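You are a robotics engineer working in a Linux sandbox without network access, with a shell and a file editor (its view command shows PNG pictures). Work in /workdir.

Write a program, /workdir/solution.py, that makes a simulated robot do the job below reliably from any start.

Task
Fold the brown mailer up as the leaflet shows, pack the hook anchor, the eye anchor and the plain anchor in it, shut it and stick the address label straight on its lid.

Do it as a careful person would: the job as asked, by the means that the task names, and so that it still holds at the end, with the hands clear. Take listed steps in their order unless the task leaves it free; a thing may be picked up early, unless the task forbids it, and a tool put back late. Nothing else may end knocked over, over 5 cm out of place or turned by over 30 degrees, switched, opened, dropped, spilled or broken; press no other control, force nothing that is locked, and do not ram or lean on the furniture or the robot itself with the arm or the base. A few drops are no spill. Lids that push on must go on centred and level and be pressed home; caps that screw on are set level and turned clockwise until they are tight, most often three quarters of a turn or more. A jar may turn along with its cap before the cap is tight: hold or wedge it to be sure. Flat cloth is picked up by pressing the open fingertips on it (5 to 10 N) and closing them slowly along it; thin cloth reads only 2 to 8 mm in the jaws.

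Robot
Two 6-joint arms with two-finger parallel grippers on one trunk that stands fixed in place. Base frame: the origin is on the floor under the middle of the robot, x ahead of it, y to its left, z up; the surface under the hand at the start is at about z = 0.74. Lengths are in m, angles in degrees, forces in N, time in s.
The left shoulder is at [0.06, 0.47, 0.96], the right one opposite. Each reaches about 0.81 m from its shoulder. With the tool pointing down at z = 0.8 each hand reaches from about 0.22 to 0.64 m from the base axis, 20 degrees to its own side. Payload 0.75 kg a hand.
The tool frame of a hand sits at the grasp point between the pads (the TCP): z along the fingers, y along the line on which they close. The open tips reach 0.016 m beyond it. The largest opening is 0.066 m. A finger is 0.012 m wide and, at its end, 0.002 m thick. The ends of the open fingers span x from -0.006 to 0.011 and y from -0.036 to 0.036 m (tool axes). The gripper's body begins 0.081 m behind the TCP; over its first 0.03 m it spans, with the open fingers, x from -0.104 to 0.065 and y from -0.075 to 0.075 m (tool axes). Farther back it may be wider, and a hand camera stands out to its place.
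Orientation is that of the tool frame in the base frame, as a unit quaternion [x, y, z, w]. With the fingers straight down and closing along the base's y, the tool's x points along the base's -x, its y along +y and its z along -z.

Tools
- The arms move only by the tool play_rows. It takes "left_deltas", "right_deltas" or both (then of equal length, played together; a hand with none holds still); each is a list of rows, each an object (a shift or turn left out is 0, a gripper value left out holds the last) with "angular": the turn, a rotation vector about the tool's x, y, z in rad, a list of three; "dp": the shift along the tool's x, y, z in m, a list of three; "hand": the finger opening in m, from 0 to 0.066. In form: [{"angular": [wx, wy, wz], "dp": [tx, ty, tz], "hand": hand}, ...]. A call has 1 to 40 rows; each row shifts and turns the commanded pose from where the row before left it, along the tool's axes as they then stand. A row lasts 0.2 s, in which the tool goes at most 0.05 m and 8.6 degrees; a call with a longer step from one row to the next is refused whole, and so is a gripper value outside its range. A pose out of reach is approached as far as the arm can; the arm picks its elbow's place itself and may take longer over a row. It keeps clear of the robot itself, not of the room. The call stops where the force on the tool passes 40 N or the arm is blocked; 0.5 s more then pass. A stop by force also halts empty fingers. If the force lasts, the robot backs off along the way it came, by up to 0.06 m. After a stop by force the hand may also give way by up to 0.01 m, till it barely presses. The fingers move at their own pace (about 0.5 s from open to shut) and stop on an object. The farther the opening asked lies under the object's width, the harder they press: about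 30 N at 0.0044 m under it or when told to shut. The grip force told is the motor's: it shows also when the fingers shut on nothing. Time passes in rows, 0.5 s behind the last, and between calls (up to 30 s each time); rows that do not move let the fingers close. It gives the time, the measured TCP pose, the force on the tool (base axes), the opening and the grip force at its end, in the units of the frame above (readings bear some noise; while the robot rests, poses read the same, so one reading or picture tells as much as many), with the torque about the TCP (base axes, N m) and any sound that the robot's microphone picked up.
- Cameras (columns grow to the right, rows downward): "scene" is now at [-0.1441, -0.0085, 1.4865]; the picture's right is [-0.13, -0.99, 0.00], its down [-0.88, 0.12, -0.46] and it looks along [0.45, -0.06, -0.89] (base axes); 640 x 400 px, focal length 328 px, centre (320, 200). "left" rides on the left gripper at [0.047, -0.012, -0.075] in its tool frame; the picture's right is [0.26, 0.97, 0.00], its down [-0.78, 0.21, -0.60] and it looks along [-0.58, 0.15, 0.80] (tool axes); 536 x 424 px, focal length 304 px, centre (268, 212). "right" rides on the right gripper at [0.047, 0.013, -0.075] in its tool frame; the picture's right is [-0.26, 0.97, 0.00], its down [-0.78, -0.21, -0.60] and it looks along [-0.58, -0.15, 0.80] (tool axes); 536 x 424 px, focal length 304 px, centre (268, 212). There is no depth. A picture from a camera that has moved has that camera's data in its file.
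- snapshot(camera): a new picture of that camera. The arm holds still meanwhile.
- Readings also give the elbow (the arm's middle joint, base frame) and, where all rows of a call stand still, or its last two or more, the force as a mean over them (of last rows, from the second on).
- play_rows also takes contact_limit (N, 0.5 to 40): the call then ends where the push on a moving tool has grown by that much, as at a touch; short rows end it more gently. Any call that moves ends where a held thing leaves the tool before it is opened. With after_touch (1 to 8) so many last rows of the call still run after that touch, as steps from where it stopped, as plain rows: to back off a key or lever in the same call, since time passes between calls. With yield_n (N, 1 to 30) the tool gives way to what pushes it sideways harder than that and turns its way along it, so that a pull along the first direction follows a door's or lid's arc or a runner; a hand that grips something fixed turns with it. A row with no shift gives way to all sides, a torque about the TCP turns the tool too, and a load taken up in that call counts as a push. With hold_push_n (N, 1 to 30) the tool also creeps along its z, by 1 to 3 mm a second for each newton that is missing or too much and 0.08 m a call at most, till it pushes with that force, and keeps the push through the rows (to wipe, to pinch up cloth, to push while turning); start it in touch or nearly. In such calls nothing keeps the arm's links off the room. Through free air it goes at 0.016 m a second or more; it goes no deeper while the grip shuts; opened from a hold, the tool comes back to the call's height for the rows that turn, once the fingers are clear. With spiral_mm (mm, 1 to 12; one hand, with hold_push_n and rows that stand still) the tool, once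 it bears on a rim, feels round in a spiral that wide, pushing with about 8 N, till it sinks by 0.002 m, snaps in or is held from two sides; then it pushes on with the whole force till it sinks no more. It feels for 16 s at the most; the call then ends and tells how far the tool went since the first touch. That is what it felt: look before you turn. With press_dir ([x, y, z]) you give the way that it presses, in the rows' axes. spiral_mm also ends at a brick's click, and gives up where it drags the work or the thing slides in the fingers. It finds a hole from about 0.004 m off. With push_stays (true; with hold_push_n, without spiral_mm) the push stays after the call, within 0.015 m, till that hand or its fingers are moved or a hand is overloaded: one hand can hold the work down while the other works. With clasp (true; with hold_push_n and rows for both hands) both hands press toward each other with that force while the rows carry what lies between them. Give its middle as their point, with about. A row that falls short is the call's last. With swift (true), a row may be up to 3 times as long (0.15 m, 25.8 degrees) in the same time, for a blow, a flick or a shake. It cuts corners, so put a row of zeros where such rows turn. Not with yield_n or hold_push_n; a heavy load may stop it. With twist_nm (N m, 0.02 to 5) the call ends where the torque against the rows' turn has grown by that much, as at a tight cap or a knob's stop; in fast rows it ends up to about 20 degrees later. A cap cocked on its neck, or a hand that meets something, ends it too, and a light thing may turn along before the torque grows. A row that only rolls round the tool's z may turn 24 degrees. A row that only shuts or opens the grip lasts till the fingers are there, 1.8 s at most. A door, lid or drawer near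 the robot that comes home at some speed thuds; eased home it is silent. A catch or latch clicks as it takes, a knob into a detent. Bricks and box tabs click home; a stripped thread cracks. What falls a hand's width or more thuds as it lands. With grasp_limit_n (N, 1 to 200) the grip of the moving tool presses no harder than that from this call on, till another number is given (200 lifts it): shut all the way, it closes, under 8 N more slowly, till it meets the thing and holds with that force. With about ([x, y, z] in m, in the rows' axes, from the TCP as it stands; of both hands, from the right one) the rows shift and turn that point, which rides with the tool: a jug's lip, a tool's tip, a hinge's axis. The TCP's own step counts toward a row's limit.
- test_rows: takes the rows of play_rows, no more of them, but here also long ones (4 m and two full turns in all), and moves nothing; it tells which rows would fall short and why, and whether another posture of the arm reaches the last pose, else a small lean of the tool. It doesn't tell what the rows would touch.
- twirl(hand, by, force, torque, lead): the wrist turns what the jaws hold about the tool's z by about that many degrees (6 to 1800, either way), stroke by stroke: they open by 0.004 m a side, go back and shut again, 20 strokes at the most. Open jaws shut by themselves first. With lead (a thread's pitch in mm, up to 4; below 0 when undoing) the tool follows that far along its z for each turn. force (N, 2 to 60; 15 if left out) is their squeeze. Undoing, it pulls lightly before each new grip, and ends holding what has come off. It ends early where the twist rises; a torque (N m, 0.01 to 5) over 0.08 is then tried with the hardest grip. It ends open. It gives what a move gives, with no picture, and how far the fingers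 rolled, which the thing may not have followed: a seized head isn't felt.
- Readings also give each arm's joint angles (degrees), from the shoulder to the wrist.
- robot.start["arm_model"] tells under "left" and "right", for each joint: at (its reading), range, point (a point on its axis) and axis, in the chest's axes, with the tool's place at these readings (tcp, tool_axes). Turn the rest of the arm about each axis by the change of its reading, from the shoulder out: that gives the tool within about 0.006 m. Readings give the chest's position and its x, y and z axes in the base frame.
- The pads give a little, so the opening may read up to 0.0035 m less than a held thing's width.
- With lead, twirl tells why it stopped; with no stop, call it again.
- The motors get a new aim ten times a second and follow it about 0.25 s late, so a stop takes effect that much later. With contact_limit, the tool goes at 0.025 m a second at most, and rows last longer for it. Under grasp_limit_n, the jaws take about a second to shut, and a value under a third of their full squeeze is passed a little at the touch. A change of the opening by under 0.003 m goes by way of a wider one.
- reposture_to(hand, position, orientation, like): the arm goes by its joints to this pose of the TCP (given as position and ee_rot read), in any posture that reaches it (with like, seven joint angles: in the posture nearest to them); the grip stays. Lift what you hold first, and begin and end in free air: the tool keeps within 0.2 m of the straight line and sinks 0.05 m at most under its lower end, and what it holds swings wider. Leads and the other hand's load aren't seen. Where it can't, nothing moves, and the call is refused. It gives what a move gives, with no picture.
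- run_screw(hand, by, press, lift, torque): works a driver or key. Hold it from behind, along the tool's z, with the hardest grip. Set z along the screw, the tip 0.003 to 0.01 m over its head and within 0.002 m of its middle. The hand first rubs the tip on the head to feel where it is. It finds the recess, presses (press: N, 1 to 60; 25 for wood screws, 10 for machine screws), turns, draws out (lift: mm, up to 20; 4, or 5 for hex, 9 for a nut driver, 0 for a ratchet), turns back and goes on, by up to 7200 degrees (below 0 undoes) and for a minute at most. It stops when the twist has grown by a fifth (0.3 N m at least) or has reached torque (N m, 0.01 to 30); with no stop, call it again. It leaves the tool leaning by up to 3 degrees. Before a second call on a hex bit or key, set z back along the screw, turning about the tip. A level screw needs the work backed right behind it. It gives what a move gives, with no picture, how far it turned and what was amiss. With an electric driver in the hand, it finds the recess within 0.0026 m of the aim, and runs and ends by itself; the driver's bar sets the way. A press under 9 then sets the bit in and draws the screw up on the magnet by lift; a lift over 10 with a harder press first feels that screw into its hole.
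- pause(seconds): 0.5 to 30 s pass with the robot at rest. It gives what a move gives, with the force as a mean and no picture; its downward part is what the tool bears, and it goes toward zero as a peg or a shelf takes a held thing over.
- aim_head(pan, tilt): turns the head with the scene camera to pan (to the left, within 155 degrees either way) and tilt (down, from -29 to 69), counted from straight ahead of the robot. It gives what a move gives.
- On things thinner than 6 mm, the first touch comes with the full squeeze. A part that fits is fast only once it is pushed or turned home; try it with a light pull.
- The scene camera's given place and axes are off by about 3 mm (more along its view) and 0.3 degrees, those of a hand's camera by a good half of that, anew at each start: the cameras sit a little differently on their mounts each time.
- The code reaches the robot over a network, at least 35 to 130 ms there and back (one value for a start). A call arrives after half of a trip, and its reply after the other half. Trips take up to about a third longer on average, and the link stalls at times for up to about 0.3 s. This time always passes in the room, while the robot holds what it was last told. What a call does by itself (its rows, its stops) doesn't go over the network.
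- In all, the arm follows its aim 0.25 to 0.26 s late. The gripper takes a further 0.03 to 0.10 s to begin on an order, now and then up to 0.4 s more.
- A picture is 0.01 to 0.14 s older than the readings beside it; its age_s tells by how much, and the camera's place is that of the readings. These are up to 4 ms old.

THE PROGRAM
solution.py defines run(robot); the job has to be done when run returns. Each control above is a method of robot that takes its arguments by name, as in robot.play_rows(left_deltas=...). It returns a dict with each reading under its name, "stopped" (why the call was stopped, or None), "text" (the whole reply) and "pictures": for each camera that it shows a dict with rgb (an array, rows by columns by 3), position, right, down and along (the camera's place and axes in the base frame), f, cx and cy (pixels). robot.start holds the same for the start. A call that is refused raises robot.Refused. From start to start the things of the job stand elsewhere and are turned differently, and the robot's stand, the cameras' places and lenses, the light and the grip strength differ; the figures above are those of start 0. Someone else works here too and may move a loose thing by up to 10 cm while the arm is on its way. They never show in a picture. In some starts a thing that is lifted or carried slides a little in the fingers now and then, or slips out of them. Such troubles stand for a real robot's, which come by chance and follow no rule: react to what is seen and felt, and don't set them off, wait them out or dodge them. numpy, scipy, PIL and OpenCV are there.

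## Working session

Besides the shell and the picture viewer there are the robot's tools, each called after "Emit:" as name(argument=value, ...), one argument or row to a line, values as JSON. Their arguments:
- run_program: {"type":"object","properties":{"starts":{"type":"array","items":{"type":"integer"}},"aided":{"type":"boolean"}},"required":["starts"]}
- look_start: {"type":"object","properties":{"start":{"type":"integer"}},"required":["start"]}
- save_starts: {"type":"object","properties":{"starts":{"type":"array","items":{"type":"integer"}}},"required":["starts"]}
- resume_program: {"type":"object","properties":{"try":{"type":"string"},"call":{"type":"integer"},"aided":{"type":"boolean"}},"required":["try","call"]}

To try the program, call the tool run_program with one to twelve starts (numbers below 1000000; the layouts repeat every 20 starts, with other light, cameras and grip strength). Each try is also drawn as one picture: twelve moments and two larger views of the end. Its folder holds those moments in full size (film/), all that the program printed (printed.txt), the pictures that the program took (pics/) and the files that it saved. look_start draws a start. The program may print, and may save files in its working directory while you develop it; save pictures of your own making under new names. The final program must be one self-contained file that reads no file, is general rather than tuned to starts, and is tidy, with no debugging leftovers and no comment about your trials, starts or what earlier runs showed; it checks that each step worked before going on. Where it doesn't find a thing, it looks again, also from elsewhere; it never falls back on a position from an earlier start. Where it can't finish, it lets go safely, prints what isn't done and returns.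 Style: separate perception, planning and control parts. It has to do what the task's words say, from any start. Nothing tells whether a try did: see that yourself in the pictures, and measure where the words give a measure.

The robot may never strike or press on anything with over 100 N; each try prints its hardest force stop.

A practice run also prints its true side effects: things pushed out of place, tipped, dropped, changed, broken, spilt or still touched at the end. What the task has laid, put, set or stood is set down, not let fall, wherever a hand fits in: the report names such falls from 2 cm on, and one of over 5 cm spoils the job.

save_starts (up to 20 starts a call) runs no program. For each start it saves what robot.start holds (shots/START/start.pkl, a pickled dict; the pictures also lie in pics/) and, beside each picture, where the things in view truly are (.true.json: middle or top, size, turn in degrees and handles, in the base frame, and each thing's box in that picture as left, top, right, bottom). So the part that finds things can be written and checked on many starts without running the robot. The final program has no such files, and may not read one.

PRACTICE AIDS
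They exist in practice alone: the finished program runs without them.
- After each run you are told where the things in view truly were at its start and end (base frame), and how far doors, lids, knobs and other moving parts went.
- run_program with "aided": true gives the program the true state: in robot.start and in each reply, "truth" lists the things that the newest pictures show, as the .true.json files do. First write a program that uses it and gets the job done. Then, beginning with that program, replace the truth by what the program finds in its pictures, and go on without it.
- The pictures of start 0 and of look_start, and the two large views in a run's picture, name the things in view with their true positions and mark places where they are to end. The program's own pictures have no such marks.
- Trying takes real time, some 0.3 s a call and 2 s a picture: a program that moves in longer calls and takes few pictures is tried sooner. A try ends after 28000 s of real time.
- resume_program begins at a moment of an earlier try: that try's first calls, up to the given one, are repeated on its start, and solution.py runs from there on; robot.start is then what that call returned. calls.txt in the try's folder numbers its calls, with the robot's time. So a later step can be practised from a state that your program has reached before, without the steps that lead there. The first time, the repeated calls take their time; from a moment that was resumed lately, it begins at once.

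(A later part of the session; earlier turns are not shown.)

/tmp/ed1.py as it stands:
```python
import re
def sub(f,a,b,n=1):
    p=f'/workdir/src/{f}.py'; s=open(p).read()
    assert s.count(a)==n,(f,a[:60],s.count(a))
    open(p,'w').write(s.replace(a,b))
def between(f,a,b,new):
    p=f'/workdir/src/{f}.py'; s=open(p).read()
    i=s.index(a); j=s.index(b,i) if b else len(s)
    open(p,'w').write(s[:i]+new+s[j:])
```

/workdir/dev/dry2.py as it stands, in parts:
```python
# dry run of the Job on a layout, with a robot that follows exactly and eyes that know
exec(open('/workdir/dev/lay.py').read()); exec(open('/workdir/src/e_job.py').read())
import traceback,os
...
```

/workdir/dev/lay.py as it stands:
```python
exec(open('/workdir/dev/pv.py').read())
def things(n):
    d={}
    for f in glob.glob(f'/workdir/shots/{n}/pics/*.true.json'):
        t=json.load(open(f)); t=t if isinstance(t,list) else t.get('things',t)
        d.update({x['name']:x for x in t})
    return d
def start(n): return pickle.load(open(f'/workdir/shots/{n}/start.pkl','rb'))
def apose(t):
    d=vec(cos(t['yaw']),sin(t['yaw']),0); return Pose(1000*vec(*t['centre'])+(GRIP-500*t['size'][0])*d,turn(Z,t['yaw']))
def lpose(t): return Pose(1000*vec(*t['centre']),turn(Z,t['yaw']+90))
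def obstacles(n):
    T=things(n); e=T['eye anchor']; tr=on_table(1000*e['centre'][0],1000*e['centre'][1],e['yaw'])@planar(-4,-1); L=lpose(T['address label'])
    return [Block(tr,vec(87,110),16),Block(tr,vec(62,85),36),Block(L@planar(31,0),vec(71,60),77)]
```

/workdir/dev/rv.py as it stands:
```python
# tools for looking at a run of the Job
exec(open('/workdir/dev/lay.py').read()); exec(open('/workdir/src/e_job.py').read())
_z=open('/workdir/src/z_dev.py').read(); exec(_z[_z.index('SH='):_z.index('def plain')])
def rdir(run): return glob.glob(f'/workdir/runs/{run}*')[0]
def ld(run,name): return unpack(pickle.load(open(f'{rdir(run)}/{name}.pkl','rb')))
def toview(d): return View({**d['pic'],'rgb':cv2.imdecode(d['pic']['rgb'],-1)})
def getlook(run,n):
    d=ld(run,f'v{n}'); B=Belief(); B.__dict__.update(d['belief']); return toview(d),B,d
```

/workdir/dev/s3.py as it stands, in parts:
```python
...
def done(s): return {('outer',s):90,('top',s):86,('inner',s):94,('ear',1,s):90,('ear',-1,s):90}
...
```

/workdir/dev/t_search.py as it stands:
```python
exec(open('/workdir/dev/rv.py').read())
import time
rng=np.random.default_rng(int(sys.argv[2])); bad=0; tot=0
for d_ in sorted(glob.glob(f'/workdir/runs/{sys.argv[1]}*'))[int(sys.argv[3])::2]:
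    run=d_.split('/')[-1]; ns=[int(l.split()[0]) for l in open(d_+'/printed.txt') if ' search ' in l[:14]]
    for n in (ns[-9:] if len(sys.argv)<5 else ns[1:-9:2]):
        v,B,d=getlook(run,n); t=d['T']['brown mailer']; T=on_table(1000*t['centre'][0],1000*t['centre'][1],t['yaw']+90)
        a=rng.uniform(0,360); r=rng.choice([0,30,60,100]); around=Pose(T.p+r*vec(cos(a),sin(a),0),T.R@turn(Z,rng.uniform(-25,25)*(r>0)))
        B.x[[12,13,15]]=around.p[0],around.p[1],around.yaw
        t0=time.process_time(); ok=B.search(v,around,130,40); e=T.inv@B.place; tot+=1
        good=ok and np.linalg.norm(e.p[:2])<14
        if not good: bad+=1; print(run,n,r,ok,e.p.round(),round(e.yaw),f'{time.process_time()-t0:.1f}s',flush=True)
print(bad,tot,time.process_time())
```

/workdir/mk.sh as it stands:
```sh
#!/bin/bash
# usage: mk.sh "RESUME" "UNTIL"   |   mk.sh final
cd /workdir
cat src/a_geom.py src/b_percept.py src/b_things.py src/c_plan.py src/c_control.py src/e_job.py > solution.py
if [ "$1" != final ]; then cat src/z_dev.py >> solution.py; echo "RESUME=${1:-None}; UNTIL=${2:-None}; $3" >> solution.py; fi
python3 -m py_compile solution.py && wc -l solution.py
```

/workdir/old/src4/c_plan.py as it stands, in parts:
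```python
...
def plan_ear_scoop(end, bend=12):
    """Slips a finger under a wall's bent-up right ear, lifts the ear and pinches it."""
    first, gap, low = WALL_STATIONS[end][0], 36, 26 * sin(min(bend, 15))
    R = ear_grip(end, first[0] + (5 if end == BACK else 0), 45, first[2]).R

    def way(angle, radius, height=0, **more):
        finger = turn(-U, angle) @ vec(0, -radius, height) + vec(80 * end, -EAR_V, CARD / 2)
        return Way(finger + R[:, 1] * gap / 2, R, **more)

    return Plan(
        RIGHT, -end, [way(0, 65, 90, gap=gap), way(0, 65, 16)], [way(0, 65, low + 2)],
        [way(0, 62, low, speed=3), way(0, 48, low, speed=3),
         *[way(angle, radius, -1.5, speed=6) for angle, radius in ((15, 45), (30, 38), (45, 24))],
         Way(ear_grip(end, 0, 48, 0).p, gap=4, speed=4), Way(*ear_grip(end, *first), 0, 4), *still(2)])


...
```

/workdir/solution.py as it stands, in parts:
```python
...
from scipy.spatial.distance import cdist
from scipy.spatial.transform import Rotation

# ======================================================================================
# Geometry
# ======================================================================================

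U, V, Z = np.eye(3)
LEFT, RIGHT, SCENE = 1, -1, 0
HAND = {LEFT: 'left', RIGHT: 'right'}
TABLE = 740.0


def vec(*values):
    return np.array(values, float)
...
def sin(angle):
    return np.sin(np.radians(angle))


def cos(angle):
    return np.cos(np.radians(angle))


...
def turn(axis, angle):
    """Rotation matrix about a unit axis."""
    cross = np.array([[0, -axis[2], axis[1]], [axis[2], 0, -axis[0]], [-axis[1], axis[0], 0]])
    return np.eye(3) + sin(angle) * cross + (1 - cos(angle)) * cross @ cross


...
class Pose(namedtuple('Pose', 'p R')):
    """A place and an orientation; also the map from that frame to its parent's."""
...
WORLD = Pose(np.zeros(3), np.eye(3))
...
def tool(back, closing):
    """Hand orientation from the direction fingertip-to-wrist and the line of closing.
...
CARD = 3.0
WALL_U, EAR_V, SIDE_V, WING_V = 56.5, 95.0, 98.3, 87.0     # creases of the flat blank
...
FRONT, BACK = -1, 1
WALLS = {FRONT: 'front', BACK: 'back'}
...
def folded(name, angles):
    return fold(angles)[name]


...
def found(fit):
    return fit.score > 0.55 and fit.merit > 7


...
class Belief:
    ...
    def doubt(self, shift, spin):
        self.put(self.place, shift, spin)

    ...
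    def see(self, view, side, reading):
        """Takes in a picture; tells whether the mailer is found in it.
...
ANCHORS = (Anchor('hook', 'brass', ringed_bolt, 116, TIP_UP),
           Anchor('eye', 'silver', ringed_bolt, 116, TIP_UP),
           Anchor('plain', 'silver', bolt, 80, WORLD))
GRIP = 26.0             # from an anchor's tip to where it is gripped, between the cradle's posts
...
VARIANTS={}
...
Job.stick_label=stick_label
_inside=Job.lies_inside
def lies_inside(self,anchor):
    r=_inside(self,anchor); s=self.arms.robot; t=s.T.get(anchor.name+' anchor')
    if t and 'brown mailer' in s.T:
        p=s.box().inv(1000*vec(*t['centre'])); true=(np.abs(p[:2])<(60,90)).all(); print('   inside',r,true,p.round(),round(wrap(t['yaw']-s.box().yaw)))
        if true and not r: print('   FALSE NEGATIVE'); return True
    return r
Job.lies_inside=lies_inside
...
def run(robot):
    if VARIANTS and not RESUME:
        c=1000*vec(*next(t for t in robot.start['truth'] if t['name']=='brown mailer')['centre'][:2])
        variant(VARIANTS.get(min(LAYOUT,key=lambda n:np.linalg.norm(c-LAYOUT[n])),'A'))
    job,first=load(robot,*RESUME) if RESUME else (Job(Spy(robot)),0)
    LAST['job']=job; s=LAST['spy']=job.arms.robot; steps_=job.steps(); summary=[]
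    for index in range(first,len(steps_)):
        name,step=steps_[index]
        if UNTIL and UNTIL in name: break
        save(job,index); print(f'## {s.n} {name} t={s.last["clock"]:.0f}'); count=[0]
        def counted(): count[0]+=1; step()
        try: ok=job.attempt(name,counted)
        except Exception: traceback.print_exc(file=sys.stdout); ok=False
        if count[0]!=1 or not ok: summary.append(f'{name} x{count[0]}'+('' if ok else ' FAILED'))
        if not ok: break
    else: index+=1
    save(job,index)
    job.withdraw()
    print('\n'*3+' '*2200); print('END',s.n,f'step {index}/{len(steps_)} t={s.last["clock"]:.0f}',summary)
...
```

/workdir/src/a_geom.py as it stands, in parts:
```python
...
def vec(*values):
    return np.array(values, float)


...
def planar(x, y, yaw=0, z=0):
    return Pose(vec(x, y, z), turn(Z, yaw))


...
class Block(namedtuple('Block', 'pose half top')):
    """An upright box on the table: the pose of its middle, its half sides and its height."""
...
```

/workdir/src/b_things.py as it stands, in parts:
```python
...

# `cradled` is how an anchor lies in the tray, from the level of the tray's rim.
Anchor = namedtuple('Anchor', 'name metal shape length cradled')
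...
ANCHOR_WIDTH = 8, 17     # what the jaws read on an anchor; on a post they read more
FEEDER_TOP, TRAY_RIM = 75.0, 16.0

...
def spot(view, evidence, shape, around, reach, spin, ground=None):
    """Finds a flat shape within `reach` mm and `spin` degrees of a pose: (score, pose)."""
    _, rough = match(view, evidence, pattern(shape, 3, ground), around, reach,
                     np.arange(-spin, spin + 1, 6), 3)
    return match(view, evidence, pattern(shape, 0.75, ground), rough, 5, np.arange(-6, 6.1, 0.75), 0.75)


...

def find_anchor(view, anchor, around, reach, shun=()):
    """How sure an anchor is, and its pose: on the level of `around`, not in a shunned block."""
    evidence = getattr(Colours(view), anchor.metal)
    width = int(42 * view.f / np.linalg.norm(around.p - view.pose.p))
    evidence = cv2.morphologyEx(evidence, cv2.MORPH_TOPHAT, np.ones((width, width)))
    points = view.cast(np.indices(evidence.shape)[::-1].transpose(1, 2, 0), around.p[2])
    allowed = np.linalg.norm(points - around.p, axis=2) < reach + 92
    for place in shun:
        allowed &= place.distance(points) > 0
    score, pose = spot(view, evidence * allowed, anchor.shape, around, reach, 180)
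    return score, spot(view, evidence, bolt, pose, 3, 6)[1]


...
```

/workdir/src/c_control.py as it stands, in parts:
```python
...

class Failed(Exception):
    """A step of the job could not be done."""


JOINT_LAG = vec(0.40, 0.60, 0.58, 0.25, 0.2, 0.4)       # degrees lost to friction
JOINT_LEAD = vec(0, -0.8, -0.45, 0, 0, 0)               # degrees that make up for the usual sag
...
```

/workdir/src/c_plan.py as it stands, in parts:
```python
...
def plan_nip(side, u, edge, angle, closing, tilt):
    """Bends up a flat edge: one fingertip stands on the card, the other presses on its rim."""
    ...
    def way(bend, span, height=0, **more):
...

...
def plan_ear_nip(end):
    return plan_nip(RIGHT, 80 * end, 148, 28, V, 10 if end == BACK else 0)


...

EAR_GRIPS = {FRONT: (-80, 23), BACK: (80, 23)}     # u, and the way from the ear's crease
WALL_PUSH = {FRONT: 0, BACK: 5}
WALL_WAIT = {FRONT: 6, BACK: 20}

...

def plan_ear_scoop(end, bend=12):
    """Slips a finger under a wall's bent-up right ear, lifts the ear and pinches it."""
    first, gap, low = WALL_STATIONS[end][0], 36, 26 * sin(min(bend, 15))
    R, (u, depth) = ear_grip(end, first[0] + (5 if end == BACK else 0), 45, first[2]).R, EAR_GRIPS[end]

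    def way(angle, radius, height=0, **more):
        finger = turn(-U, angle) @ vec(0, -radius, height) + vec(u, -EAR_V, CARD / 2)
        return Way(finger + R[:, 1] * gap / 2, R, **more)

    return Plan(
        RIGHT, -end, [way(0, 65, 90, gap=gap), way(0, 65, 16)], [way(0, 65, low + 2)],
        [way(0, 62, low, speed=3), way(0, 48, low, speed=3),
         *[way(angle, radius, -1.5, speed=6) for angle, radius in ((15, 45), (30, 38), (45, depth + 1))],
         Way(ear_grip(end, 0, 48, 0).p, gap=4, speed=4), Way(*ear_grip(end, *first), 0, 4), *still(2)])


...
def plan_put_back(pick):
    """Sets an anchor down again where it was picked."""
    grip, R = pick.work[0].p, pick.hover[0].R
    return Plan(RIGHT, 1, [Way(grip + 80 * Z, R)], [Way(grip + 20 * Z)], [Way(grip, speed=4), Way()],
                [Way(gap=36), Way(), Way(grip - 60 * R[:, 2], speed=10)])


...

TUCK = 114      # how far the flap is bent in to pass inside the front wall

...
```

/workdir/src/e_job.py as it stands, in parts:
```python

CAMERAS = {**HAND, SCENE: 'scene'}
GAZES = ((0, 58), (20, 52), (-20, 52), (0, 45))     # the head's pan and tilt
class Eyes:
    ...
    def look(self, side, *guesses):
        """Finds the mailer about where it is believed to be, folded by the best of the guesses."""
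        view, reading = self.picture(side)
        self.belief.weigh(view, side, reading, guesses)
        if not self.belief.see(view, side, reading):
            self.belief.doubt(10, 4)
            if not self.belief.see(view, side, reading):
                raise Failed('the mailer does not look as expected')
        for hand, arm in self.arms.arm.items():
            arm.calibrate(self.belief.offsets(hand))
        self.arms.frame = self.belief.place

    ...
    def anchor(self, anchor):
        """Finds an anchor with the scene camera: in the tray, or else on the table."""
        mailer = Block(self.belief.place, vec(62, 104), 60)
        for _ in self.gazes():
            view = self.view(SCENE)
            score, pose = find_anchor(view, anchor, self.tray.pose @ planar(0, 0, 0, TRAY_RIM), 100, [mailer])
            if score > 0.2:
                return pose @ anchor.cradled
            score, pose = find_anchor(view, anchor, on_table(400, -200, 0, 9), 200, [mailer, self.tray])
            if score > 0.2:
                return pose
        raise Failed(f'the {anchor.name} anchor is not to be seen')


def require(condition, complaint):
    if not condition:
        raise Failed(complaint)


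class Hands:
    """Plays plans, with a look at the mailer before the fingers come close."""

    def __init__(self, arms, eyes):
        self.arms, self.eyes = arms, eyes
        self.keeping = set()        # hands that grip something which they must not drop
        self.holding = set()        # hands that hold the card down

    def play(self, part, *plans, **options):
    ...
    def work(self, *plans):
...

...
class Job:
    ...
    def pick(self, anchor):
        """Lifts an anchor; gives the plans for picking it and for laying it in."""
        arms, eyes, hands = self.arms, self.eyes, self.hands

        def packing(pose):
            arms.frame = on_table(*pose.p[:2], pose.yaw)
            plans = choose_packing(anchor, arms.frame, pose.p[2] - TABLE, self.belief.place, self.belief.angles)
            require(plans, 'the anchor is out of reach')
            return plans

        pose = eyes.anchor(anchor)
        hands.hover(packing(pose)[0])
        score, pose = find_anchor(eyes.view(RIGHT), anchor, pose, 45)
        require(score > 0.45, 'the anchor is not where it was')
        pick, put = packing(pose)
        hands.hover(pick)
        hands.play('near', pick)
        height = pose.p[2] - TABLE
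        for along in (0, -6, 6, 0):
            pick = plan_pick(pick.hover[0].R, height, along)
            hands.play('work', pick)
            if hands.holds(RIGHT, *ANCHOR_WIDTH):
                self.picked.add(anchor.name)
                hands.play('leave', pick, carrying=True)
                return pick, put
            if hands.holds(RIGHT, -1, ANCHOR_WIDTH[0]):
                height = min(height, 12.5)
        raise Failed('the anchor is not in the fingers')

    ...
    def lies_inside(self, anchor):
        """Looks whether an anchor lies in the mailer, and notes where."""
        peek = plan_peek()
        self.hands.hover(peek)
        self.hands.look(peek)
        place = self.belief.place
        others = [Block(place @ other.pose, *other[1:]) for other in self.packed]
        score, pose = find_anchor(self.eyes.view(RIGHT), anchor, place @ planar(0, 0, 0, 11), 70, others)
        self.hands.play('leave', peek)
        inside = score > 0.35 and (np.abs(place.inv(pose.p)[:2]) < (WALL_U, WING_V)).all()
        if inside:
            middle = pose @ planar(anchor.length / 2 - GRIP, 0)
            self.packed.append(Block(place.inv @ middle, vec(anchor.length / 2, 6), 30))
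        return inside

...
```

```bash
cd /workdir; export OMP_NUM_THREADS=1; (python3 dev/t_search.py 064 3 0 > /tmp/s0.txt 2>&1; python3 dev/t_search.py 064 5 0 early >> /tmp/s0.txt 2>&1 ) & (python3 dev/t_search.py 064 4 1 > /tmp/s1.txt 2>&1; python3 dev/t_search.py 064 6 1 early >> /tmp/s1.txt 2>&1 ) &
for d in runs/064*; do echo $d; sed -n '/pack the hook/,/bend the wings/p' $d/printed.txt | grep -E 'find_anchor|work pack:.*pick|inside|FALSE|pick:' | sed -e 's/find_anchor//; s/work pack:[0-9]*//' | cut -c1-75 | awk '{printf "%s |", $0} /inside/{print ""}' | sed 's/  */ /g; s/\[[-0-9. ]*\] err/err/g; s/ F([-0-9,]*)//g; s/ r([-0-9,]*)//g' | cut -c1-260; done 2>&1 | head -60
```

```text
runs/064_start101
267 0.37 err(2.3,-5.1,1.0,-4.6) |269 0.72 err(0.1,-6.6,4.8,0.7) |281 0.37 err(-1.6,-5.5,-2.2,0.3) | inside True True [33. -9. 13.] -82 |
286 0.56 err(5.1,-2.7,1.0,-3.1) |288 0.81 err(3.0,-4.3,4.8,0.7) |302 0.87 err(0.7,-4.7,-2.2,1.0) | inside True True [-6. -1. 13.] -91 |
309 0.68 err(1.1,-4.7,0.0,0.7) |311 0.81 err(1.9,-4.7,0.0,-0.1) |325 0.84 err(0.6,-4.7,-1.3,0.7) | inside True True [ 8. 30. 12.] -91 |
runs/064_start106
273 0.30 err(1.0,-5.9,1.0,-7.0) |275 0.77 err(-3.4,-5.1,5.1,0.6) |287 0.37 err(-4.3,-6.4,-1.3,0.4) | inside True True [ 35. -11. 13.] -81 |
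294 0.54 err(2.4,-2.7,1.0,-5.4) |296 0.84 err(0.9,-4.2,4.7,-0.1) |310 0.85 err(-4.4,-4.5,-1.4,0.5) | inside True True [-13. -5. 13.] -88 |
317 0.61 err(-2.6,-5.9,0.0,0.8) |319 0.86 err(0.4,-5.9,0.0,0.8) |333 0.85 err(-1.5,-5.6,-0.4,-0.5) | inside True True [ 6. 29. 12.] -90 |
runs/064_start110
289 0.34 err(5.7,1.8,1.0,-4.5) |291 0.71 err(0.5,1.6,5.2,0.1) |303 0.34 err(-0.1,0.6,-1.7,-0.8) | inside False True [35. -6. 13.] -82 |
 FALSE NEGATIVE |310 0.53 err(5.5,3.5,1.0,-3.7) |312 0.82 err(1.9,2.5,5.0,-1.4) |326 0.88 err(-2.4,0.4,-2.7,0.5) | inside True True [-9. -9. 14.] -91 |
333 0.52 err(4.6,1.7,0.0,1.2) |335 0.79 err(0.9,1.3,0.0,-0.3) |349 0.86 err(0.1,0.8,-0.7,0.7) | inside True True [ 4. 27. 12.] -89 |
runs/064_start111
254 0.34 err(2.7,-4.4,1.0,-7.2) |256 0.77 err(-2.5,-5.8,5.2,0.4) |268 0.34 err(-2.5,-5.1,-0.7,1.1) | inside False True [36. -7. 13.] -83 |
 FALSE NEGATIVE |273 0.61 err(4.2,-1.3,1.0,-4.8) |275 0.85 err(1.3,-5.8,4.8,-0.3) |289 0.87 err(-4.5,-5.8,-1.8,0.6) | inside True True [-10. -9. 14.] -91 |
294 0.70 err(2.6,-3.7,0.0,0.3) |296 0.86 err(-0.3,-5.3,0.0,-0.5) |310 0.85 err(-3.4,-5.9,0.3,1.0) | inside True True [ 5. 26. 12.] -90 |
runs/064_start112
233 0.38 err(1.3,-0.2,1.0,-6.6) |235 0.77 err(-3.2,-2.4,5.1,0.2) |247 0.36 err(-4.6,-2.0,-0.4,-0.1) | inside True True [ 33. -10. 13.] -79 |
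254 0.60 err(1.8,2.7,1.0,-2.9) |256 0.84 err(0.1,-1.6,4.7,-0.6) |270 0.88 err(-5.0,-2.7,-1.4,0.9) | inside True True [-13. -8. 14.] -90 |
277 0.65 err(0.2,2.2,0.0,1.6) |279 0.85 err(1.0,-1.6,0.0,0.1) |293 0.86 err(-2.9,-2.6,0.6,0.4) | inside True True [ 6. 30. 12.] -90 |
runs/064_start114
266 0.41 err(-0.8,-0.5,1.0,-8.2) |268 0.78 err(-6.7,-1.8,5.3,0.9) |282 0.34 err(-3.6,-4.0,-0.5,0.0) | inside False True [37. 0. 13.] -84 |
 FALSE NEGATIVE |289 0.63 err(2.5,1.5,1.0,-3.9) |291 0.84 err(-1.1,-0.8,5.0,-0.1) |305 0.87 err(-3.1,-2.4,-0.6,0.8) | inside True True [-10. -9. 13.] -91 |
312 0.70 err(-0.6,0.3,0.0,0.8) |314 0.86 err(-2.0,-1.9,0.0,0.1) |328 0.86 err(-3.7,-4.4,0.3,0.4) | inside True True [ 5. 28. 12.] -90 |
runs/064_start115
264 0.34 err(1.1,-5.0,1.0,-6.5) |266 0.73 err(-4.8,-3.5,5.4,-0.5) |278 0.36 err(-6.3,-4.9,-2.0,-0.3) | inside True True [ 34. -11. 13.] -80 |
293 0.56 err(1.3,-4.0,1.0,-2.7) |295 0.83 err(-0.8,-3.1,4.8,0.3) |309 0.88 err(-5.5,-5.9,-3.1,1.0) | inside True True [-9. -4. 14.] -91 |
316 0.64 err(0.2,-5.5,0.0,0.5) |318 0.82 err(-0.6,-5.5,0.0,0.5) |332 0.86 err(-4.0,-4.9,-1.1,-0.1) | inside True True [ 5. 22. 12.] -90 |
runs/064_start117
291 0.34 err(1.9,-1.4,1.0,-6.9) |293 0.78 err(-4.1,-3.5,5.3,-0.1) |305 0.34 err(-4.5,-4.1,-0.6,1.1) | inside False True [ 36. -11. 13.] -85 |
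 FALSE NEGATIVE |310 0.61 err(2.7,0.5,1.0,-4.1) |312 0.85 err(-0.2,-2.6,4.9,0.5) |326 0.87 err(-4.8,-4.7,-1.7,1.3) | inside True True [-11. -8. 14.] -90 |
333 0.71 err(-1.3,-1.0,0.0,0.8) |335 0.83 err(-0.6,-1.1,0.0,-0.7) |349 0.87 err(-2.4,-4.2,0.2,1.4) | inside True True [ 9. 27. 12.] -90 |
runs/064_start120
288 0.32 err(3.5,0.7,1.0,-5.3) |290 0.73 err(-0.2,3.0,5.0,-0.7) |302 0.47 err(0.5,2.0,-2.8,0.3) | inside True True [34. -8. 13.] -81 |
309 0.42 err(6.8,1.9,1.0,-5.0) |311 0.80 err(3.9,3.3,4.9,-0.5) |325 0.87 err(-1.6,3.5,-2.8,0.3) | inside True True [-16. -2. 13.] -90 |
332 0.49 err(7.6,1.7,0.0,-0.5) |334 0.77 err(1.6,4.7,0.0,-0.5) |348 0.76 err(-2.3,2.3,-1.8,0.6) | inside True True [ 5. 25. 12.] -91 |
runs/064_start125
256 0.42 err(-4.1,2.8,1.0,-3.6) |258 0.63 err(-3.9,-0.9,4.4,1.0) |272 0.34 err(-0.6,-1.4,-1.4,0.4) | inside False True [36. -7. 13.] -84 |
 FALSE NEGATIVE |279 0.73 err(-5.4,4.7,1.0,-4.6) |281 0.89 err(-3.8,0.2,4.2,-0.1) |293 0.85 err(-2.1,-1.6,-1.6,1.1) | inside True True [-14. -10. 13.] -90 |
300 0.76 err(-3.5,2.0,0.0,0.9) |302 0.89 err(-0.4,-0.2,0.0,0.1) |316 0.84 err(-2.4,-2.0,-0.7,1.0) | inside True True [ 1. 28. 12.] -93 |
runs/064_start136
243 0.25 err(12.4,0.9,1.0,5.5) |245 0.71 err(7.9,-2.9,5.2,0.9) |257 0.42 err(3.4,2.7,-1.0,0.4) | inside True True [23. 10. 13.] 91 |
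262 0.61 err(0.5,-2.4,1.0,5.5) |264 0.83 err(9.5,-1.0,3.2,0.2) |276 0.85 err(3.2,4.5,-1.1,0.7) | inside True True [-14. 7. 13.] 89 |
281 0.63 err(-0.5,0.5,0.0,1.1) |283 0.88 err(8.5,-1.6,0.0,0.3) |
runs/064_start139
264 0.39 err(2.7,-5.4,1.0,-5.0) |266 0.74 err(-0.2,-8.4,4.9,-1.3) |278 0.33 err(2.4,-2.1,-2.5,0.2) | inside False True [ 37. -11. 13.] -86 |
 FALSE NEGATIVE |283 0.61 err(5.6,-4.4,1.0,-6.4) |285 0.82 err(4.8,-6.7,4.6,-1.1) |299 0.87 err(-0.5,-2.5,-3.7,-0.6) | inside True True [-13. -3. 14.] -89 |
306 0.66 err(4.0,-4.6,0.0,-2.7) |308 0.80 err(6.2,-6.2,0.0,-1.9) |322 0.86 err(1.4,-0.9,-1.8,-0.9) | inside True True [ 3. 26. 12.] -91 |
```

```bash
cd /workdir; cat > dev/t_anch.py <<'EOF'
exec(open('/workdir/dev/rv.py').read())
for d_ in sorted(glob.glob('/workdir/runs/064*')):
    run=d_.split('/')[-1]; ns=[int(l.split()[0]) for l in open(d_+'/printed.txt') if 'find_anchor' in l[:18]]
    o=run
    def go(n,anchor,shun=None,**k):
        d=ld(run,f'f{n}'); v=toview(d); v.pose=d['pose']; a=d['args']
        sh=list(a[3]) if len(a)>3 else []
        if shun:
            s,p=find_anchor(v,anchor,a[1],a[2],sh); sh=sh+[Block(p@planar(anchor.length/2-GRIP,0),vec(anchor.length/2+4,20),40)]
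        return find_anchor(v,anchor,a[1],a[2],sh)[0]
    if len(ns)<8: continue
    print(run,'tray hook %.2f none %.2f'%(go(ns[0],ANCHORS[0]),go(ns[3],ANCHORS[0])),'| tray eye %.2f none %.2f'%(go(ns[3],ANCHORS[1]),go(ns[6],ANCHORS[1])),'| box hook %.2f none %.2f'%(go(ns[2],ANCHORS[0]),go(ns[2],ANCHORS[0],1)),'| box eye none %.2f'%go(ns[2],ANCHORS[1]),'| plain none %.2f %.2f'%(go(ns[2],ANCHORS[2]),go(ns[5],ANCHORS[2],1)),flush=True)
EOF
OMP_NUM_THREADS=1 python3 dev/t_anch.py; cat /tmp/s0.txt /tmp/s1.txt
```

```text
064_start101 tray hook 0.37 none 0.07 | tray eye 0.56 none 0.42 | box hook 0.37 none 0.06 | box eye none 0.02 | plain none 0.00 0.23
064_start106 tray hook 0.30 none 0.08 | tray eye 0.54 none 0.38 | box hook 0.37 none 0.11 | box eye none 0.00 | plain none 0.00 0.24
064_start110 tray hook 0.34 none 0.09 | tray eye 0.53 none 0.32 | box hook 0.34 none 0.10 | box eye none 0.01 | plain none 0.00 0.24
064_start111 tray hook 0.34 none 0.09 | tray eye 0.61 none 0.44 | box hook 0.34 none 0.12 | box eye none 0.02 | plain none 0.01 0.24
064_start112 tray hook 0.38 none 0.09 | tray eye 0.60 none 0.41 | box hook 0.36 none 0.13 | box eye none 0.00 | plain none 0.00 0.23
064_start114 tray hook 0.41 none 0.10 | tray eye 0.63 none 0.43 | box hook 0.34 none 0.10 | box eye none 0.01 | plain none 0.00 0.23
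064_start115 tray hook 0.34 none 0.09 | tray eye 0.56 none 0.40 | box hook 0.36 none 0.09 | box eye none 0.04 | plain none 0.02 0.24
064_start117 tray hook 0.34 none 0.06 | tray eye 0.61 none 0.44 | box hook 0.34 none 0.10 | box eye none 0.00 | plain none 0.00 0.24
064_start120 tray hook 0.32 none 0.08 | tray eye 0.42 none 0.30 | box hook 0.47 none 0.12 | box eye none 0.05 | plain none 0.03 0.23
064_start125 tray hook 0.42 none 0.13 | tray eye 0.73 none 0.48 | box hook 0.34 none 0.05 | box eye none 0.03 | plain none 0.01 0.24
064_start136 tray hook 0.25 none 0.13 | tray eye 0.61 none 0.39 | box hook 0.42 none 0.10 | box eye none 0.01 | plain none 0.00 0.24
064_start139 tray hook 0.39 none 0.09 | tray eye 0.61 none 0.41 | box hook 0.33 none 0.08 | box eye none 0.00 | plain none 0.00 0.23
```

```bash
cd /workdir; cat /tmp/s0.txt /tmp/s1.txt; cat > /tmp/e.py <<'EOF'
exec(open('/tmp/ed1.py').read())
# anchors
between('b_things','# `cradled` is how','FEEDER_TOP, TRAY_RIM','''# `contrast` is how clearly an anchor's metal shows, `lead` how far its grip lies ahead of
# where its shape seems to be, and `cradled` how it lies in the tray, from the rim's level.
Anchor = namedtuple('Anchor', 'name metal contrast shape lead length cradled')
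TIP_UP = Pose(3.5 * Z, turn(V, 8))
ANCHORS = (Anchor('hook', 'brass', 0.5, ringed_bolt, 3, 116, TIP_UP),
           Anchor('eye', 'silver', 1, ringed_bolt, 0, 116, TIP_UP),
           Anchor('plain', 'silver', 1, bolt, 0, 80, WORLD))
GRIP = 26.0                 # from an anchor's tip to its grip, between the cradle's posts
ANCHOR_WIDTH = 11, 14.3     # what the jaws read on an anchor; with a post they read more
''')
sub('b_things',"    return score, spot(view, evidence, bolt, pose, 3, 6)[1]","    return score / anchor.contrast, spot(view, evidence, bolt, pose, 3, 6)[1] @ planar(anchor.lead, 0)")
sub('e_job',"if score > 0.2:","if score > 0.32:",2)
sub('e_job',"score > 0.35 and","score > 0.45 and")
sub('e_job',"(0, -6, 6, 0)","(0, 6, -6, 0)")
sub('c_plan',"grip, R = pick.work[0].p,","grip, R = pick.work[1].p,")
sub('c_plan',"TUCK = 114 ","TUCK = 121 ")
# walls
between('c_plan','\n\nEAR_GRIPS = ','def plan_ear_scoop','''WALL_PUSH = {FRONT: 0, BACK: 5}     # what it takes to swing a wall all the way over
WALL_WAIT = {FRONT: 6, BACK: 20}    # seconds for which it is held there
EAR_U, EAR_DEPTH = 80, 23           # where an ear is pinched: along it, and from its crease


def ear_grip(end, wall, ear, slant):
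    place = folded(('ear', end, RIGHT), {WALLS[end]: wall, ('ear', end, RIGHT): ear})
    return place @ Pose(vec(end * EAR_U, -EAR_V - EAR_DEPTH, CARD / 2),
                        tool(end * sin(slant) * U - cos(slant) * V, Z))


''')
sub('c_plan',"    R, (u, depth) = ear_grip(end, first[0] + (5 if end == BACK else 0), 45, first[2]).R, EAR_GRIPS[end]","    R = ear_grip(end, first[0] + (5 if end == BACK else 0), 45, first[2]).R")
sub('c_plan',"vec(u, -EAR_V, CARD / 2)\n","vec(end * EAR_U, -EAR_V, CARD / 2)\n")
sub('c_plan',"         *[way(angle, radius, -1.5, speed=6) for angle, radius in ((15, 45), (30, 38), (45, depth + 1))],","         *[way(*station, -1.5, speed=6) for station in ((15, 45), (30, 38), (45, EAR_DEPTH + 1))],")
sub('c_plan',"plan_nip(RIGHT, 80 * end,","plan_nip(RIGHT, EAR_U * end,")
sub('b_percept',"fit.score > 0.55 and","fit.score > 0.53 and")
# eyes into the perception part, hands into the control part
s=open('/workdir/src/e_job.py').read()
i=s.index('CAMERAS = '); j=s.index('def require'); k=s.index('# ====')
bar='# '+'='*86+'\n'
open('/workdir/src/b_watch.py','w').write('\n\n'+bar+'# Perception: taking the pictures\n'+bar+'\n'+s[i:j].rstrip()+'\n')
h=s.index('class Hands')
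open('/workdir/src/d_hands.py','w').write('\n\n'+s[h:k].rstrip()+'\n')
open('/workdir/src/e_job.py','w').write('\n\n'+s[k:])
sub('c_control','''class Failed(Exception):
    """A step of the job could not be done."""


''','')
sub('a_geom','''from scipy.spatial.transform import Rotation

''','''from scipy.spatial.transform import Rotation


class Failed(Exception):
    """A step of the job could not be done."""


def require(condition, complaint):
    if not condition:
        raise Failed(complaint)


''')
sub('b_watch','''        if not self.belief.see(view, side, reading):
            self.belief.doubt(10, 4)
            if not self.belief.see(view, side, reading):
                raise Failed('the mailer does not look as expected')
''','''        for doubt in (0, 10, 20):
            self.belief.doubt(doubt, doubt / 2.5)
            if self.belief.see(view, side, reading):
                break
        else:
            raise Failed('the mailer does not look as expected')
''')
# dev harness: nothing that changes what the robot does
between('z_dev','LAYOUT=','_inside=','')
sub('z_dev',"        if true and not r: print('   FALSE NEGATIVE'); return True\n","")
between('z_dev','    if VARIANTS and','    job,first=','')
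EOF
python3 /tmp/e.py; sed -i 's#src/b_things.py src/c_plan.py src/c_control.py src/e_job.py#src/b_things.py src/b_watch.py src/c_plan.py src/c_control.py src/d_hands.py src/e_job.py#' mk.sh; sed -i "s#exec(open('/workdir/src/e_job.py').read())#[exec(open(f'/workdir/src/{f}.py').read(),globals()) for f in ('b_watch','d_hands','e_job')]#" dev/rv.py; ./mk.sh final; awk 'length>105{print FILENAME": "FNR": "length}' src/[a-e]*.py | wc -l; python3 -m pyflakes solution.py 2>&1 | head; head -30 dev/dry2.py
```

```text
2467 solution.py
19
python3.13: No module named pyflakes
# dry run of the Job on a layout, with a robot that follows exactly and eyes that know
exec(open('/workdir/dev/lay.py').read()); exec(open('/workdir/src/e_job.py').read())
import traceback,os
src=open('/workdir/dev/clear.py').read(); exec(src[src.index('def poly_pts'):src.index('Q0=')])
PTS={n:p[::2] for n,p in PTS.items()}
GP={}
def gp(g):
    g=int(g/6)*6+3
    if g not in GP: GP[g]=gpts(g)[::2]
    return GP[g]
class Fake:
    class Refused(Exception): pass
    def __init__(s,n):
        s.start=start(n); s.t=0; s.calls=0; s.pics=0; s.q={k:np.delete(s.start[HAND[k]+'_joint angles'],2) for k in HAND}; s.gap={k:66 for k in HAND}; s.worst={}; s.job=None; s.O=obstacles(n); s.width={}; s.rep=0
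        s.start=s.reply()
    def reply(s):
        r={'stopped':None,'text':'click click','pictures':{}}; s.calls+=1
        for k,q in s.q.items():
            T=forward(k,q)@Pose(-TIP,np.eye(3)); n=HAND[k]
            r.update({n+'_position':T.p/1000,n+'_ee_rot':Rotation.from_matrix(T.R).as_quat(),n+'_width':max(s.gap[k],0)/1000,n+'_ft_force':[0,0,0],n+'_joint angles':np.insert(q,2,0),n+'_grip_force':0})
        return r
    def check(s,side,kind=''):
        st=[f for f in traceback.extract_stack() if f.filename=='<string>']
        fr=sys._getframe(); part=None; names=[]
        while fr:
            if fr.f_code.co_name=='play' and 'part' in fr.f_locals: part=fr.f_locals['part']
            if fr.f_code.co_name in dir(Job)+['park','prepare'] and not fr.f_code.co_name.startswith('_'): names.append(f'{fr.f_code.co_name}:{fr.f_lineno}')
            fr=fr.f_back
        where=f'{s.step}|{"<".join(n for n in names if not n.startswith("attempt"))}|{part or kind}|{HAND[side]}'
        q=s.q[side]; T=forward(side,q); g=s.gap[side]; P=gp(g); W=T(P); far=P[:,2]<-30; B=s.job.belief
```

```bash
cd /workdir; ps aux | grep t_search | head -3; cat /tmp/s0.txt /tmp/s1.txt; awk 'length>105{print FILENAME":"FNR": "$0}' src/[a-e]*.py; for w in product partial copy cdist minimize ndimage; do echo $w $(grep -c "\b$w\b" solution.py); done
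```

```text
agent    12430  0.0  0.0   4320  2628 ?        S    04:22   0:00 grep t_search
src/b_percept.py:259:     return Fit(x, information[best], scores[shown].sum() / max(shown.sum(), 1), shown.sum(), merits[best],
src/b_watch.py:85:             score, pose = find_anchor(view, anchor, self.tray.pose @ planar(0, 0, 0, TRAY_RIM), 100, [mailer])
src/c_control.py:69:         return {'dp': (shift / 1000).tolist(), 'angular': spin.tolist(), 'hand': float(np.clip(gap / 1000, 0, 0.066))}
src/c_plan.py:49:     return [Plan(side, 1, [Way(flip * p, tool(flip * back, closing), OPEN)]) for p, back, closing in views]
src/c_plan.py:140:     back = [Way(*ear_grip(end, wall, ear, slant), speed=6) for wall, ear in ((130, -20), (110, -10), (90, 0))]
src/c_plan.py:142:                 [LET_UP, Way(gap=14), Way(), *back, Way(gap=30), Way(), Way(backed(back[-1], 50), speed=10)])
src/c_plan.py:308:     return Plan(RIGHT, 1, [Way(vec(-25, -170, 150), tool(lean(-U, 10), -V), OPEN), Way(vec(-10, -12, 150))],
src/c_plan.py:323:             vec(LID_U + 72, side * (WING_V + 28), CARD / 2), tool(cos(25) * U + sin(25) * side * V, -side * Z))
src/c_plan.py:389:                          np.interp(angle, (95, 106), (31, 36))) for angle in (flap, *steps(flap, 106, 12))]
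src/c_plan.py:449:                  Way(end - 28 * site.R[:, 0] + 8 * Z, speed=3), Way(vec(-45, 60, 140)), Way(vec(-30, 200, 160))])
src/d_hands.py:32:             side, plan.wrist, [arms.frame @ Pose(p, first.R), arms.frame @ first], JOINT_MARGIN - 3)), None)
src/e_job.py:27:                   for what, step in (('fold the ears in', self.fold_ears), ('roll the side', self.roll_side))],
src/e_job.py:130:             grasp, swing, holds = plan_ear_pinch(end, start, self.angle(ear)), plan_wall(end, start), holds[-1:]
src/e_job.py:152:         sweeps = {end: plan_ear(end, side) for end in (BACK, FRONT) if self.angle(('ear', end, side)) < 72}
src/e_job.py:156:         later = [plan_erect(side), plan_side_scoop(side), plan_side_roll(side)] if not self.rolled else []
src/e_job.py:212:         self.expect((outer, 90, 0), (top, 82, 0), (inner, 98, 0), *[(('ear', end, side), 90, 0) for end in WALLS])
src/e_job.py:277:             plans = choose_packing(anchor, arms.frame, pose.p[2] - TABLE, self.belief.place, self.belief.angles)
src/e_job.py:381:         self.expect(*[(name, 90, 0) for name in ('front', 'back', 'lid', 'flap', ('wing', LEFT), ('wing', RIGHT))])
src/e_job.py:403:         planes = [Pose(arms.arm[LEFT].pose.p, arms.frame.R @ turn(V, LABEL_DIP + dip)) @ planar(LABEL_AHEAD, 0)
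product 3
partial 4
copy 5
cdist 2
minimize 2
ndimage 7
```

```bash
cd /workdir; sleep 200; cat /tmp/s0.txt /tmp/s1.txt; sed -i "s#exec(open('/workdir/src/e_job.py').read())#[exec(open(f'/workdir/src/{f}.py').read(),globals()) for f in ('b_watch','d_hands','e_job')]#" dev/dry2.py; OMP_NUM_THREADS=1 timeout 300 python3 dev/dry2.py 0 3 2>&1 | tail -8 | cut -c1-200
```

```text
0 54 173.38771136
0 41 154.250703205
0 54 196.964982824
3 time 966 calls 287 pics 90 repostures 25 raise the fr(340,-9,10) fold the ear(369,4,0) fold the ear(367,-90,-10) roll the sid(350,-107,-20) seat the sid(390,-25,0)
    dev -2 raise the back wall [ 49.   4. 112. -19.  67.  46.] [  17.   11.  111. -141.  -76.  148.]
    dev -44 roll the side on the left [ 10. -15. 114.   0.  81.  10.] [  35.   12.  105. -142.  -59.   -4.]
    other 0 roll the side on the left|lock_side:222<roll_side:208|work|left [-8. 95. 30.] 
    other 0 roll the side on the left|lock_side:228<roll_side:208|leave|left [-8. 95. 30.] 
    card base finger -1 pack the hook anchor|pack:268|leave|right [29. 24.  8.] 
    card flap rail -5 shut the lid|shut_lid:374|hover|right [-14. -10.  90.] 
```

```bash
cd /workdir; cat /tmp/s1.txt; ./mk.sh final; cp solution.py old/final_065.py
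```

```text
0 54 196.964982824
0 44 153.964897959
2467 solution.py
```

Emit:
run_program(
  starts=[200,202,203,204,207,208,209,213,216,218,219,214],
)

```text
start 200: the program ran to its end; ended at 1045 s after 382 calls; force stops 0; side effects: none; picture: runs/065_start200/film.png
truly, at the start (base frame, m): brown mailer middle [0.329, 0.023, 0.741], turned -116.0 degrees; hook anchor middle [0.398, -0.319, 0.755], turned -89.0 degrees; brown mailer inside top [0.332, 0.021, 0.743], turned -116.0 degrees; eye anchor middle [0.463, -0.319, 0.755], turned -90.0 degrees; plain anchor middle [0.529, -0.3, 0.756], turned -90.0 degrees; address label middle [0.513, 0.257, 0.815], turned -82.0 degrees; orange sample tray middle [0.462, -0.315, 0.748], turned -90.0 degrees; brown mailer right lid wing middle [0.434, -0.149, 0.741], turned to 0.0 degrees (shut 90.0, open 0.0); brown mailer front wall middle [0.252, 0.06, 0.741], turned to 0.0 degrees (shut 90.0, open 0.0); brown mailer right back ear middle [0.352, -0.122, 0.741], turned to 0.0 degrees (shut 90.0, open 0.0); brown mailer left front ear middle [0.306, 0.167, 0.741], turned to -0.0 degrees (shut 90.0, open 0.0); blue shorts middle [0.582, -0.509, 0.772]; brown mailer left outer wall middle [0.385, 0.137, 0.741], turned to -0.0 degrees (shut 90.0, open 0.0); brown mailer back wall middle [0.406, -0.015, 0.741], turned to -0.0 degrees (shut 90.0, open 0.0); brown mailer tuck flap middle [0.553, -0.087, 0.741], turned to -0.0 degrees (shut 90.0, open 0.0); brown mailer right outer wall middle [0.273, -0.092, 0.741], turned to -0.0 degrees (shut 90.0, open 0.0)
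truly, at the end (base frame, m): brown mailer middle [0.394, -0.029, 0.741], turned -91.0 degrees; hook anchor middle [0.429, -0.034, 0.753], turned -84.0 degrees; brown mailer inside top [0.398, -0.029, 0.743], turned -91.0 degrees; eye anchor middle [0.38, -0.033, 0.754], turned -75.0 degrees; plain anchor middle [0.398, 0.006, 0.752], turned -91.0 degrees; address label middle [0.513, 0.257, 0.815], turned -82.0 degrees; orange sample tray middle [0.462, -0.317, 0.748], turned -90.0 degrees; blue shorts middle [0.582, -0.509, 0.772]; teal t-shirt middle [0.577, 0.519, 0.777]; label feeder middle [0.556, 0.263, 0.777], turned -82.0 degrees; brown mailer right wall top middle [0.392, -0.124, 0.8], turned to 90.0 degrees (shut 90.0, open 0.0); brown mailer right inner wall middle [0.392, -0.121, 0.771], turned to 89.3 degrees (shut 90.0, open 0.0); brown mailer right lid wing middle [0.392, -0.114, 0.776], turned to 96.9 degrees (shut 90.0, open 0.0); brown mailer left wall top middle [0.396, 0.066, 0.8], turned to 89.1 degrees (shut 90.0, open 0.0); brown mailer left outer wall middle [0.396, 0.069, 0.771], turned to 89.5 degrees (shut 90.0, open 0.0); brown mailer left inner wall middle [0.396, 0.062, 0.771], turned to 90.2 degrees (shut 90.0, open 0.0)
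truly, parts that move: brown mailer right lid wing turns from 90 (shut) to 0 (open) degrees: 0 at the start, 0 to 172 on the way, 96.9 at the end; brown mailer front wall turns from 90 (shut) to 0 (open) degrees: 0 at the start, 0 to 147.1 on the way, 86.1 at the end; brown mailer right back ear turns from 90 (shut) to 0 (open) degrees: 0 at the start, -23.6 to 153 on the way, 89.5 at the end; brown mailer left front ear turns from 90 (shut) to 0 (open) degrees: -0 at the start, -28.2 to 150.4 on the way, 89.5 at the end; brown mailer left outer wall turns from 90 (shut) to 0 (open) degrees: -0 at the start, -2.3 to 90.4 on the way, 89.5 at the end; brown mailer back wall turns from 90 (shut) to 0 (open) degrees: -0 at the start, -0.1 to 91.3 on the way, 91.3 at the end; brown mailer tuck flap turns from 90 (shut) to 0 (open) degrees: -0 at the start, -0 to 116.5 on the way, 88.4 at the end; brown mailer right outer wall turns from 90 (shut) to 0 (open) degrees: -0 at the start, -0.2 to 90.4 on the way, 89.5 at the end
Trying to stick the label on: the left arm cannot reach its work.
Trying to stick the label on: the left arm cannot reach its work.
Trying to stick the label on: the left arm cannot reach its work.
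Trying to stick the label on: the left arm cannot reach its work.
Not done: stick the label on; smooth the label; have the label straight

start 202: the program ran to its end; ended at 1225 s after 418 calls; force stops 0; side effects: none; picture: runs/065_start202/film.png
truly, at the start (base frame, m): brown mailer middle [0.304, -0.033, 0.741], turned -114.0 degrees; hook anchor middle [0.342, -0.365, 0.755], turned -84.0 degrees; brown mailer inside top [0.308, -0.035, 0.743], turned -114.0 degrees; eye anchor middle [0.407, -0.358, 0.755], turned -84.0 degrees; plain anchor middle [0.47, -0.332, 0.756], turned -84.0 degrees; address label middle [0.463, 0.268, 0.815], turned -92.0 degrees; brown mailer left outer wall middle [0.355, 0.084, 0.741], turned to -0.0 degrees (shut 90.0, open 0.0); brown mailer left back ear middle [0.429, 0.043, 0.741], turned to 0.0 degrees (shut 90.0, open 0.0); brown mailer left wall top middle [0.368, 0.113, 0.741], turned to 0.0 degrees (shut 90.0, open 0.0); brown mailer back wall middle [0.383, -0.068, 0.741], turned to -0.0 degrees (shut 90.0, open 0.0); brown mailer left front ear middle [0.275, 0.11, 0.741], turned to -0.0 degrees (shut 90.0, open 0.0); brown mailer left inner wall middle [0.381, 0.142, 0.741], turned to 0.0 degrees (shut 90.0, open 0.0); brown mailer front wall middle [0.226, 0.001, 0.741], turned to 0.0 degrees (shut 90.0, open 0.0); brown mailer left lid wing middle [0.504, -0.002, 0.741], turned to 0.0 degrees (shut 90.0, open 0.0); brown mailer lid middle [0.459, -0.101, 0.741], turned to -0.0 degrees (shut 90.0, open 0.0); orange sample tray middle [0.406, -0.355, 0.748], turned -84.0 degrees
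truly, at the end (base frame, m): address label middle [0.387, -0.054, 0.799], turned -91.0 degrees; orange sample tray middle [0.404, -0.355, 0.748], turned -84.0 degrees; teal t-shirt middle [0.527, 0.469, 0.777]; label feeder middle [0.506, 0.267, 0.777], turned -92.0 degrees; blue shorts middle [0.532, -0.559, 0.772]; brown mailer right wall top middle [0.386, -0.127, 0.8], turned to 89.7 degrees (shut 90.0, open 0.0); brown mailer right outer wall middle [0.386, -0.13, 0.771], turned to 89.5 degrees (shut 90.0, open 0.0); brown mailer right inner wall middle [0.386, -0.123, 0.771], turned to 89.6 degrees (shut 90.0, open 0.0); brown mailer left wall top middle [0.39, 0.063, 0.8], turned to 89.2 degrees (shut 90.0, open 0.0); brown mailer left outer wall middle [0.39, 0.067, 0.771], turned to 89.5 degrees (shut 90.0, open 0.0); brown mailer left inner wall middle [0.39, 0.059, 0.771], turned to 90.1 degrees (shut 90.0, open 0.0)
truly, parts that move: brown mailer left outer wall turns from 90 (shut) to 0 (open) degrees: -0 at the start, -2.5 to 90.4 on the way, 89.5 at the end; brown mailer left back ear turns from 90 (shut) to 0 (open) degrees: 0 at the start, -12.1 to 150 on the way, 89.5 at the end; brown mailer left wall top turns from 90 (shut) to 0 (open) degrees: 0 at the start, -0.3 to 89.8 on the way, 89.2 at the end; brown mailer back wall turns from 90 (shut) to 0 (open) degrees: -0 at the start, -0 to 91.3 on the way, 91.3 at the end; brown mailer left front ear turns from 90 (shut) to 0 (open) degrees: -0 at the start, -32.4 to 152.4 on the way, 89.7 at the end; brown mailer left inner wall turns from 90 (shut) to 0 (open) degrees: 0 at the start, 0 to 110 on the way, 90.1 at the end; brown mailer front wall turns from 90 (shut) to 0 (open) degrees: 0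 at the start, 0 to 147.9 on the way, 84.2 at the end; brown mailer left lid wing turns from 90 (shut) to 0 (open) degrees: 0 at the start, 0 to 172 on the way, 98.4 at the end

start 203: the program ran to its end; ended at 96 s after 37 calls; force stops 0; side effects: none; picture: runs/065_start203/film.png
truly, at the start (base frame, m): brown mailer middle [0.285, -0.124, 0.741], turned -71.0 degrees; hook anchor middle [0.452, -0.336, 0.755], turned -99.0 degrees; brown mailer inside top [0.289, -0.122, 0.743], turned -71.0 degrees; eye anchor middle [0.517, -0.345, 0.755], turned -99.0 degrees; plain anchor middle [0.585, -0.337, 0.756], turned -99.0 degrees; address label middle [0.383, 0.292, 0.815], turned -90.0 degrees; brown mailer left back ear middle [0.325, 0.017, 0.741], turned to 0.0 degrees (shut 90.0, open 0.0); brown mailer left lid wing middle [0.41, 0.035, 0.741], turned to 0.0 degrees (shut 90.0, open 0.0); orange sample tray middle [0.517, -0.342, 0.748], turned -99.0 degrees; brown mailer left outer wall middle [0.243, -0.003, 0.741], turned to -0.0 degrees (shut 90.0, open 0.0); brown mailer back wall middle [0.366, -0.095, 0.741], turned to -0.0 degrees (shut 90.0, open 0.0); brown mailer left wall top middle [0.232, 0.027, 0.741], turned to 0.0 degrees (shut 90.0, open 0.0); brown mailer lid middle [0.445, -0.068, 0.741], turned to -0.0 degrees (shut 90.0, open 0.0); brown mailer left inner wall middle [0.222, 0.057, 0.741], turned to 0.0 degrees (shut 90.0, open 0.0); brown mailer right inner wall middle [0.348, -0.305, 0.741], turned to 0.0 degrees (shut 90.0, open 0.0); blue shorts middle [0.532, -0.559, 0.772]
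truly, at the end (base frame, m): brown mailer middle [0.285, -0.124, 0.741], turned -71.0 degrees; hook anchor middle [0.452, -0.336, 0.755], turned -99.0 degrees; brown mailer inside top [0.289, -0.122, 0.743], turned -71.0 degrees; eye anchor middle [0.517, -0.345, 0.755], turned -99.0 degrees; plain anchor middle [0.585, -0.337, 0.756], turned -99.0 degrees; address label middle [0.383, 0.292, 0.815], turned -90.0 degrees; label feeder middle [0.426, 0.292, 0.777], turned -90.0 degrees; brown mailer right inner wall middle [0.348, -0.305, 0.741], turned to 0.0 degrees (shut 90.0, open 0.0); brown mailer right wall top middle [0.337, -0.275, 0.741], turned to 0.0 degrees (shut 90.0, open 0.0); teal t-shirt middle [0.527, 0.469, 0.777]; brown mailer right outer wall middle [0.327, -0.244, 0.741], turned to -0.0 degrees (shut 90.0, open 0.0); brown mailer right front ear middle [0.245, -0.264, 0.741], turned to -0.0 degrees (shut 90.0, open 0.0); orange sample tray middle [0.517, -0.342, 0.748], turned -99.0 degrees; blue shorts middle [0.532, -0.559, 0.772]; brown mailer right back ear middle [0.404, -0.209, 0.741], turned to 0.0 degrees (shut 90.0, open 0.0); brown mailer right lid wing middle [0.481, -0.17, 0.741], turned to 0.0 degrees (shut 90.0, open 0.0)
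truly, parts that move: brown mailer left back ear turns from 90 (shut) to 0 (open) degrees: 0 at the start, 0 to 0 on the way, 0 at the end; brown mailer left lid wing turns from 90 (shut) to 0 (open) degrees: 0 at the start, 0 to 0 on the way, 0 at the end; brown mailer left outer wall turns from 90 (shut) to 0 (open) degrees: -0 at the start, -0 to -0 on the way, -0 at the end; brown mailer back wall turns from 90 (shut) to 0 (open) degrees: -0 at the start, -0 to -0 on the way, -0 at the end; brown mailer left wall top turns from 90 (shut) to 0 (open) degrees: 0 at the start, 0 to 0 on the way, 0 at the end; brown mailer lid turns from 90 (shut) to 0 (open) degrees: -0 at the start, -0 to -0 on the way, -0 at the end; brown mailer left inner wall turns from 90 (shut) to 0 (open) degrees: 0 at the start, 0 to 0 on the way, 0 at the end; brown mailer right inner wall turns from 90 (shut) to 0 (open) degrees: 0 at the start, 0 to 0 on the way, 0 at the end
Trying to gauge the arms: the mailer, the tray or the label is not to be seen.
Trying to gauge the arms: the mailer, the tray or the label is not to be seen.
Trying to gauge the arms: the mailer, the tray or the label is not to be seen.
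Trying to gauge the arms: the mailer, the tray or the label is not to be seen.
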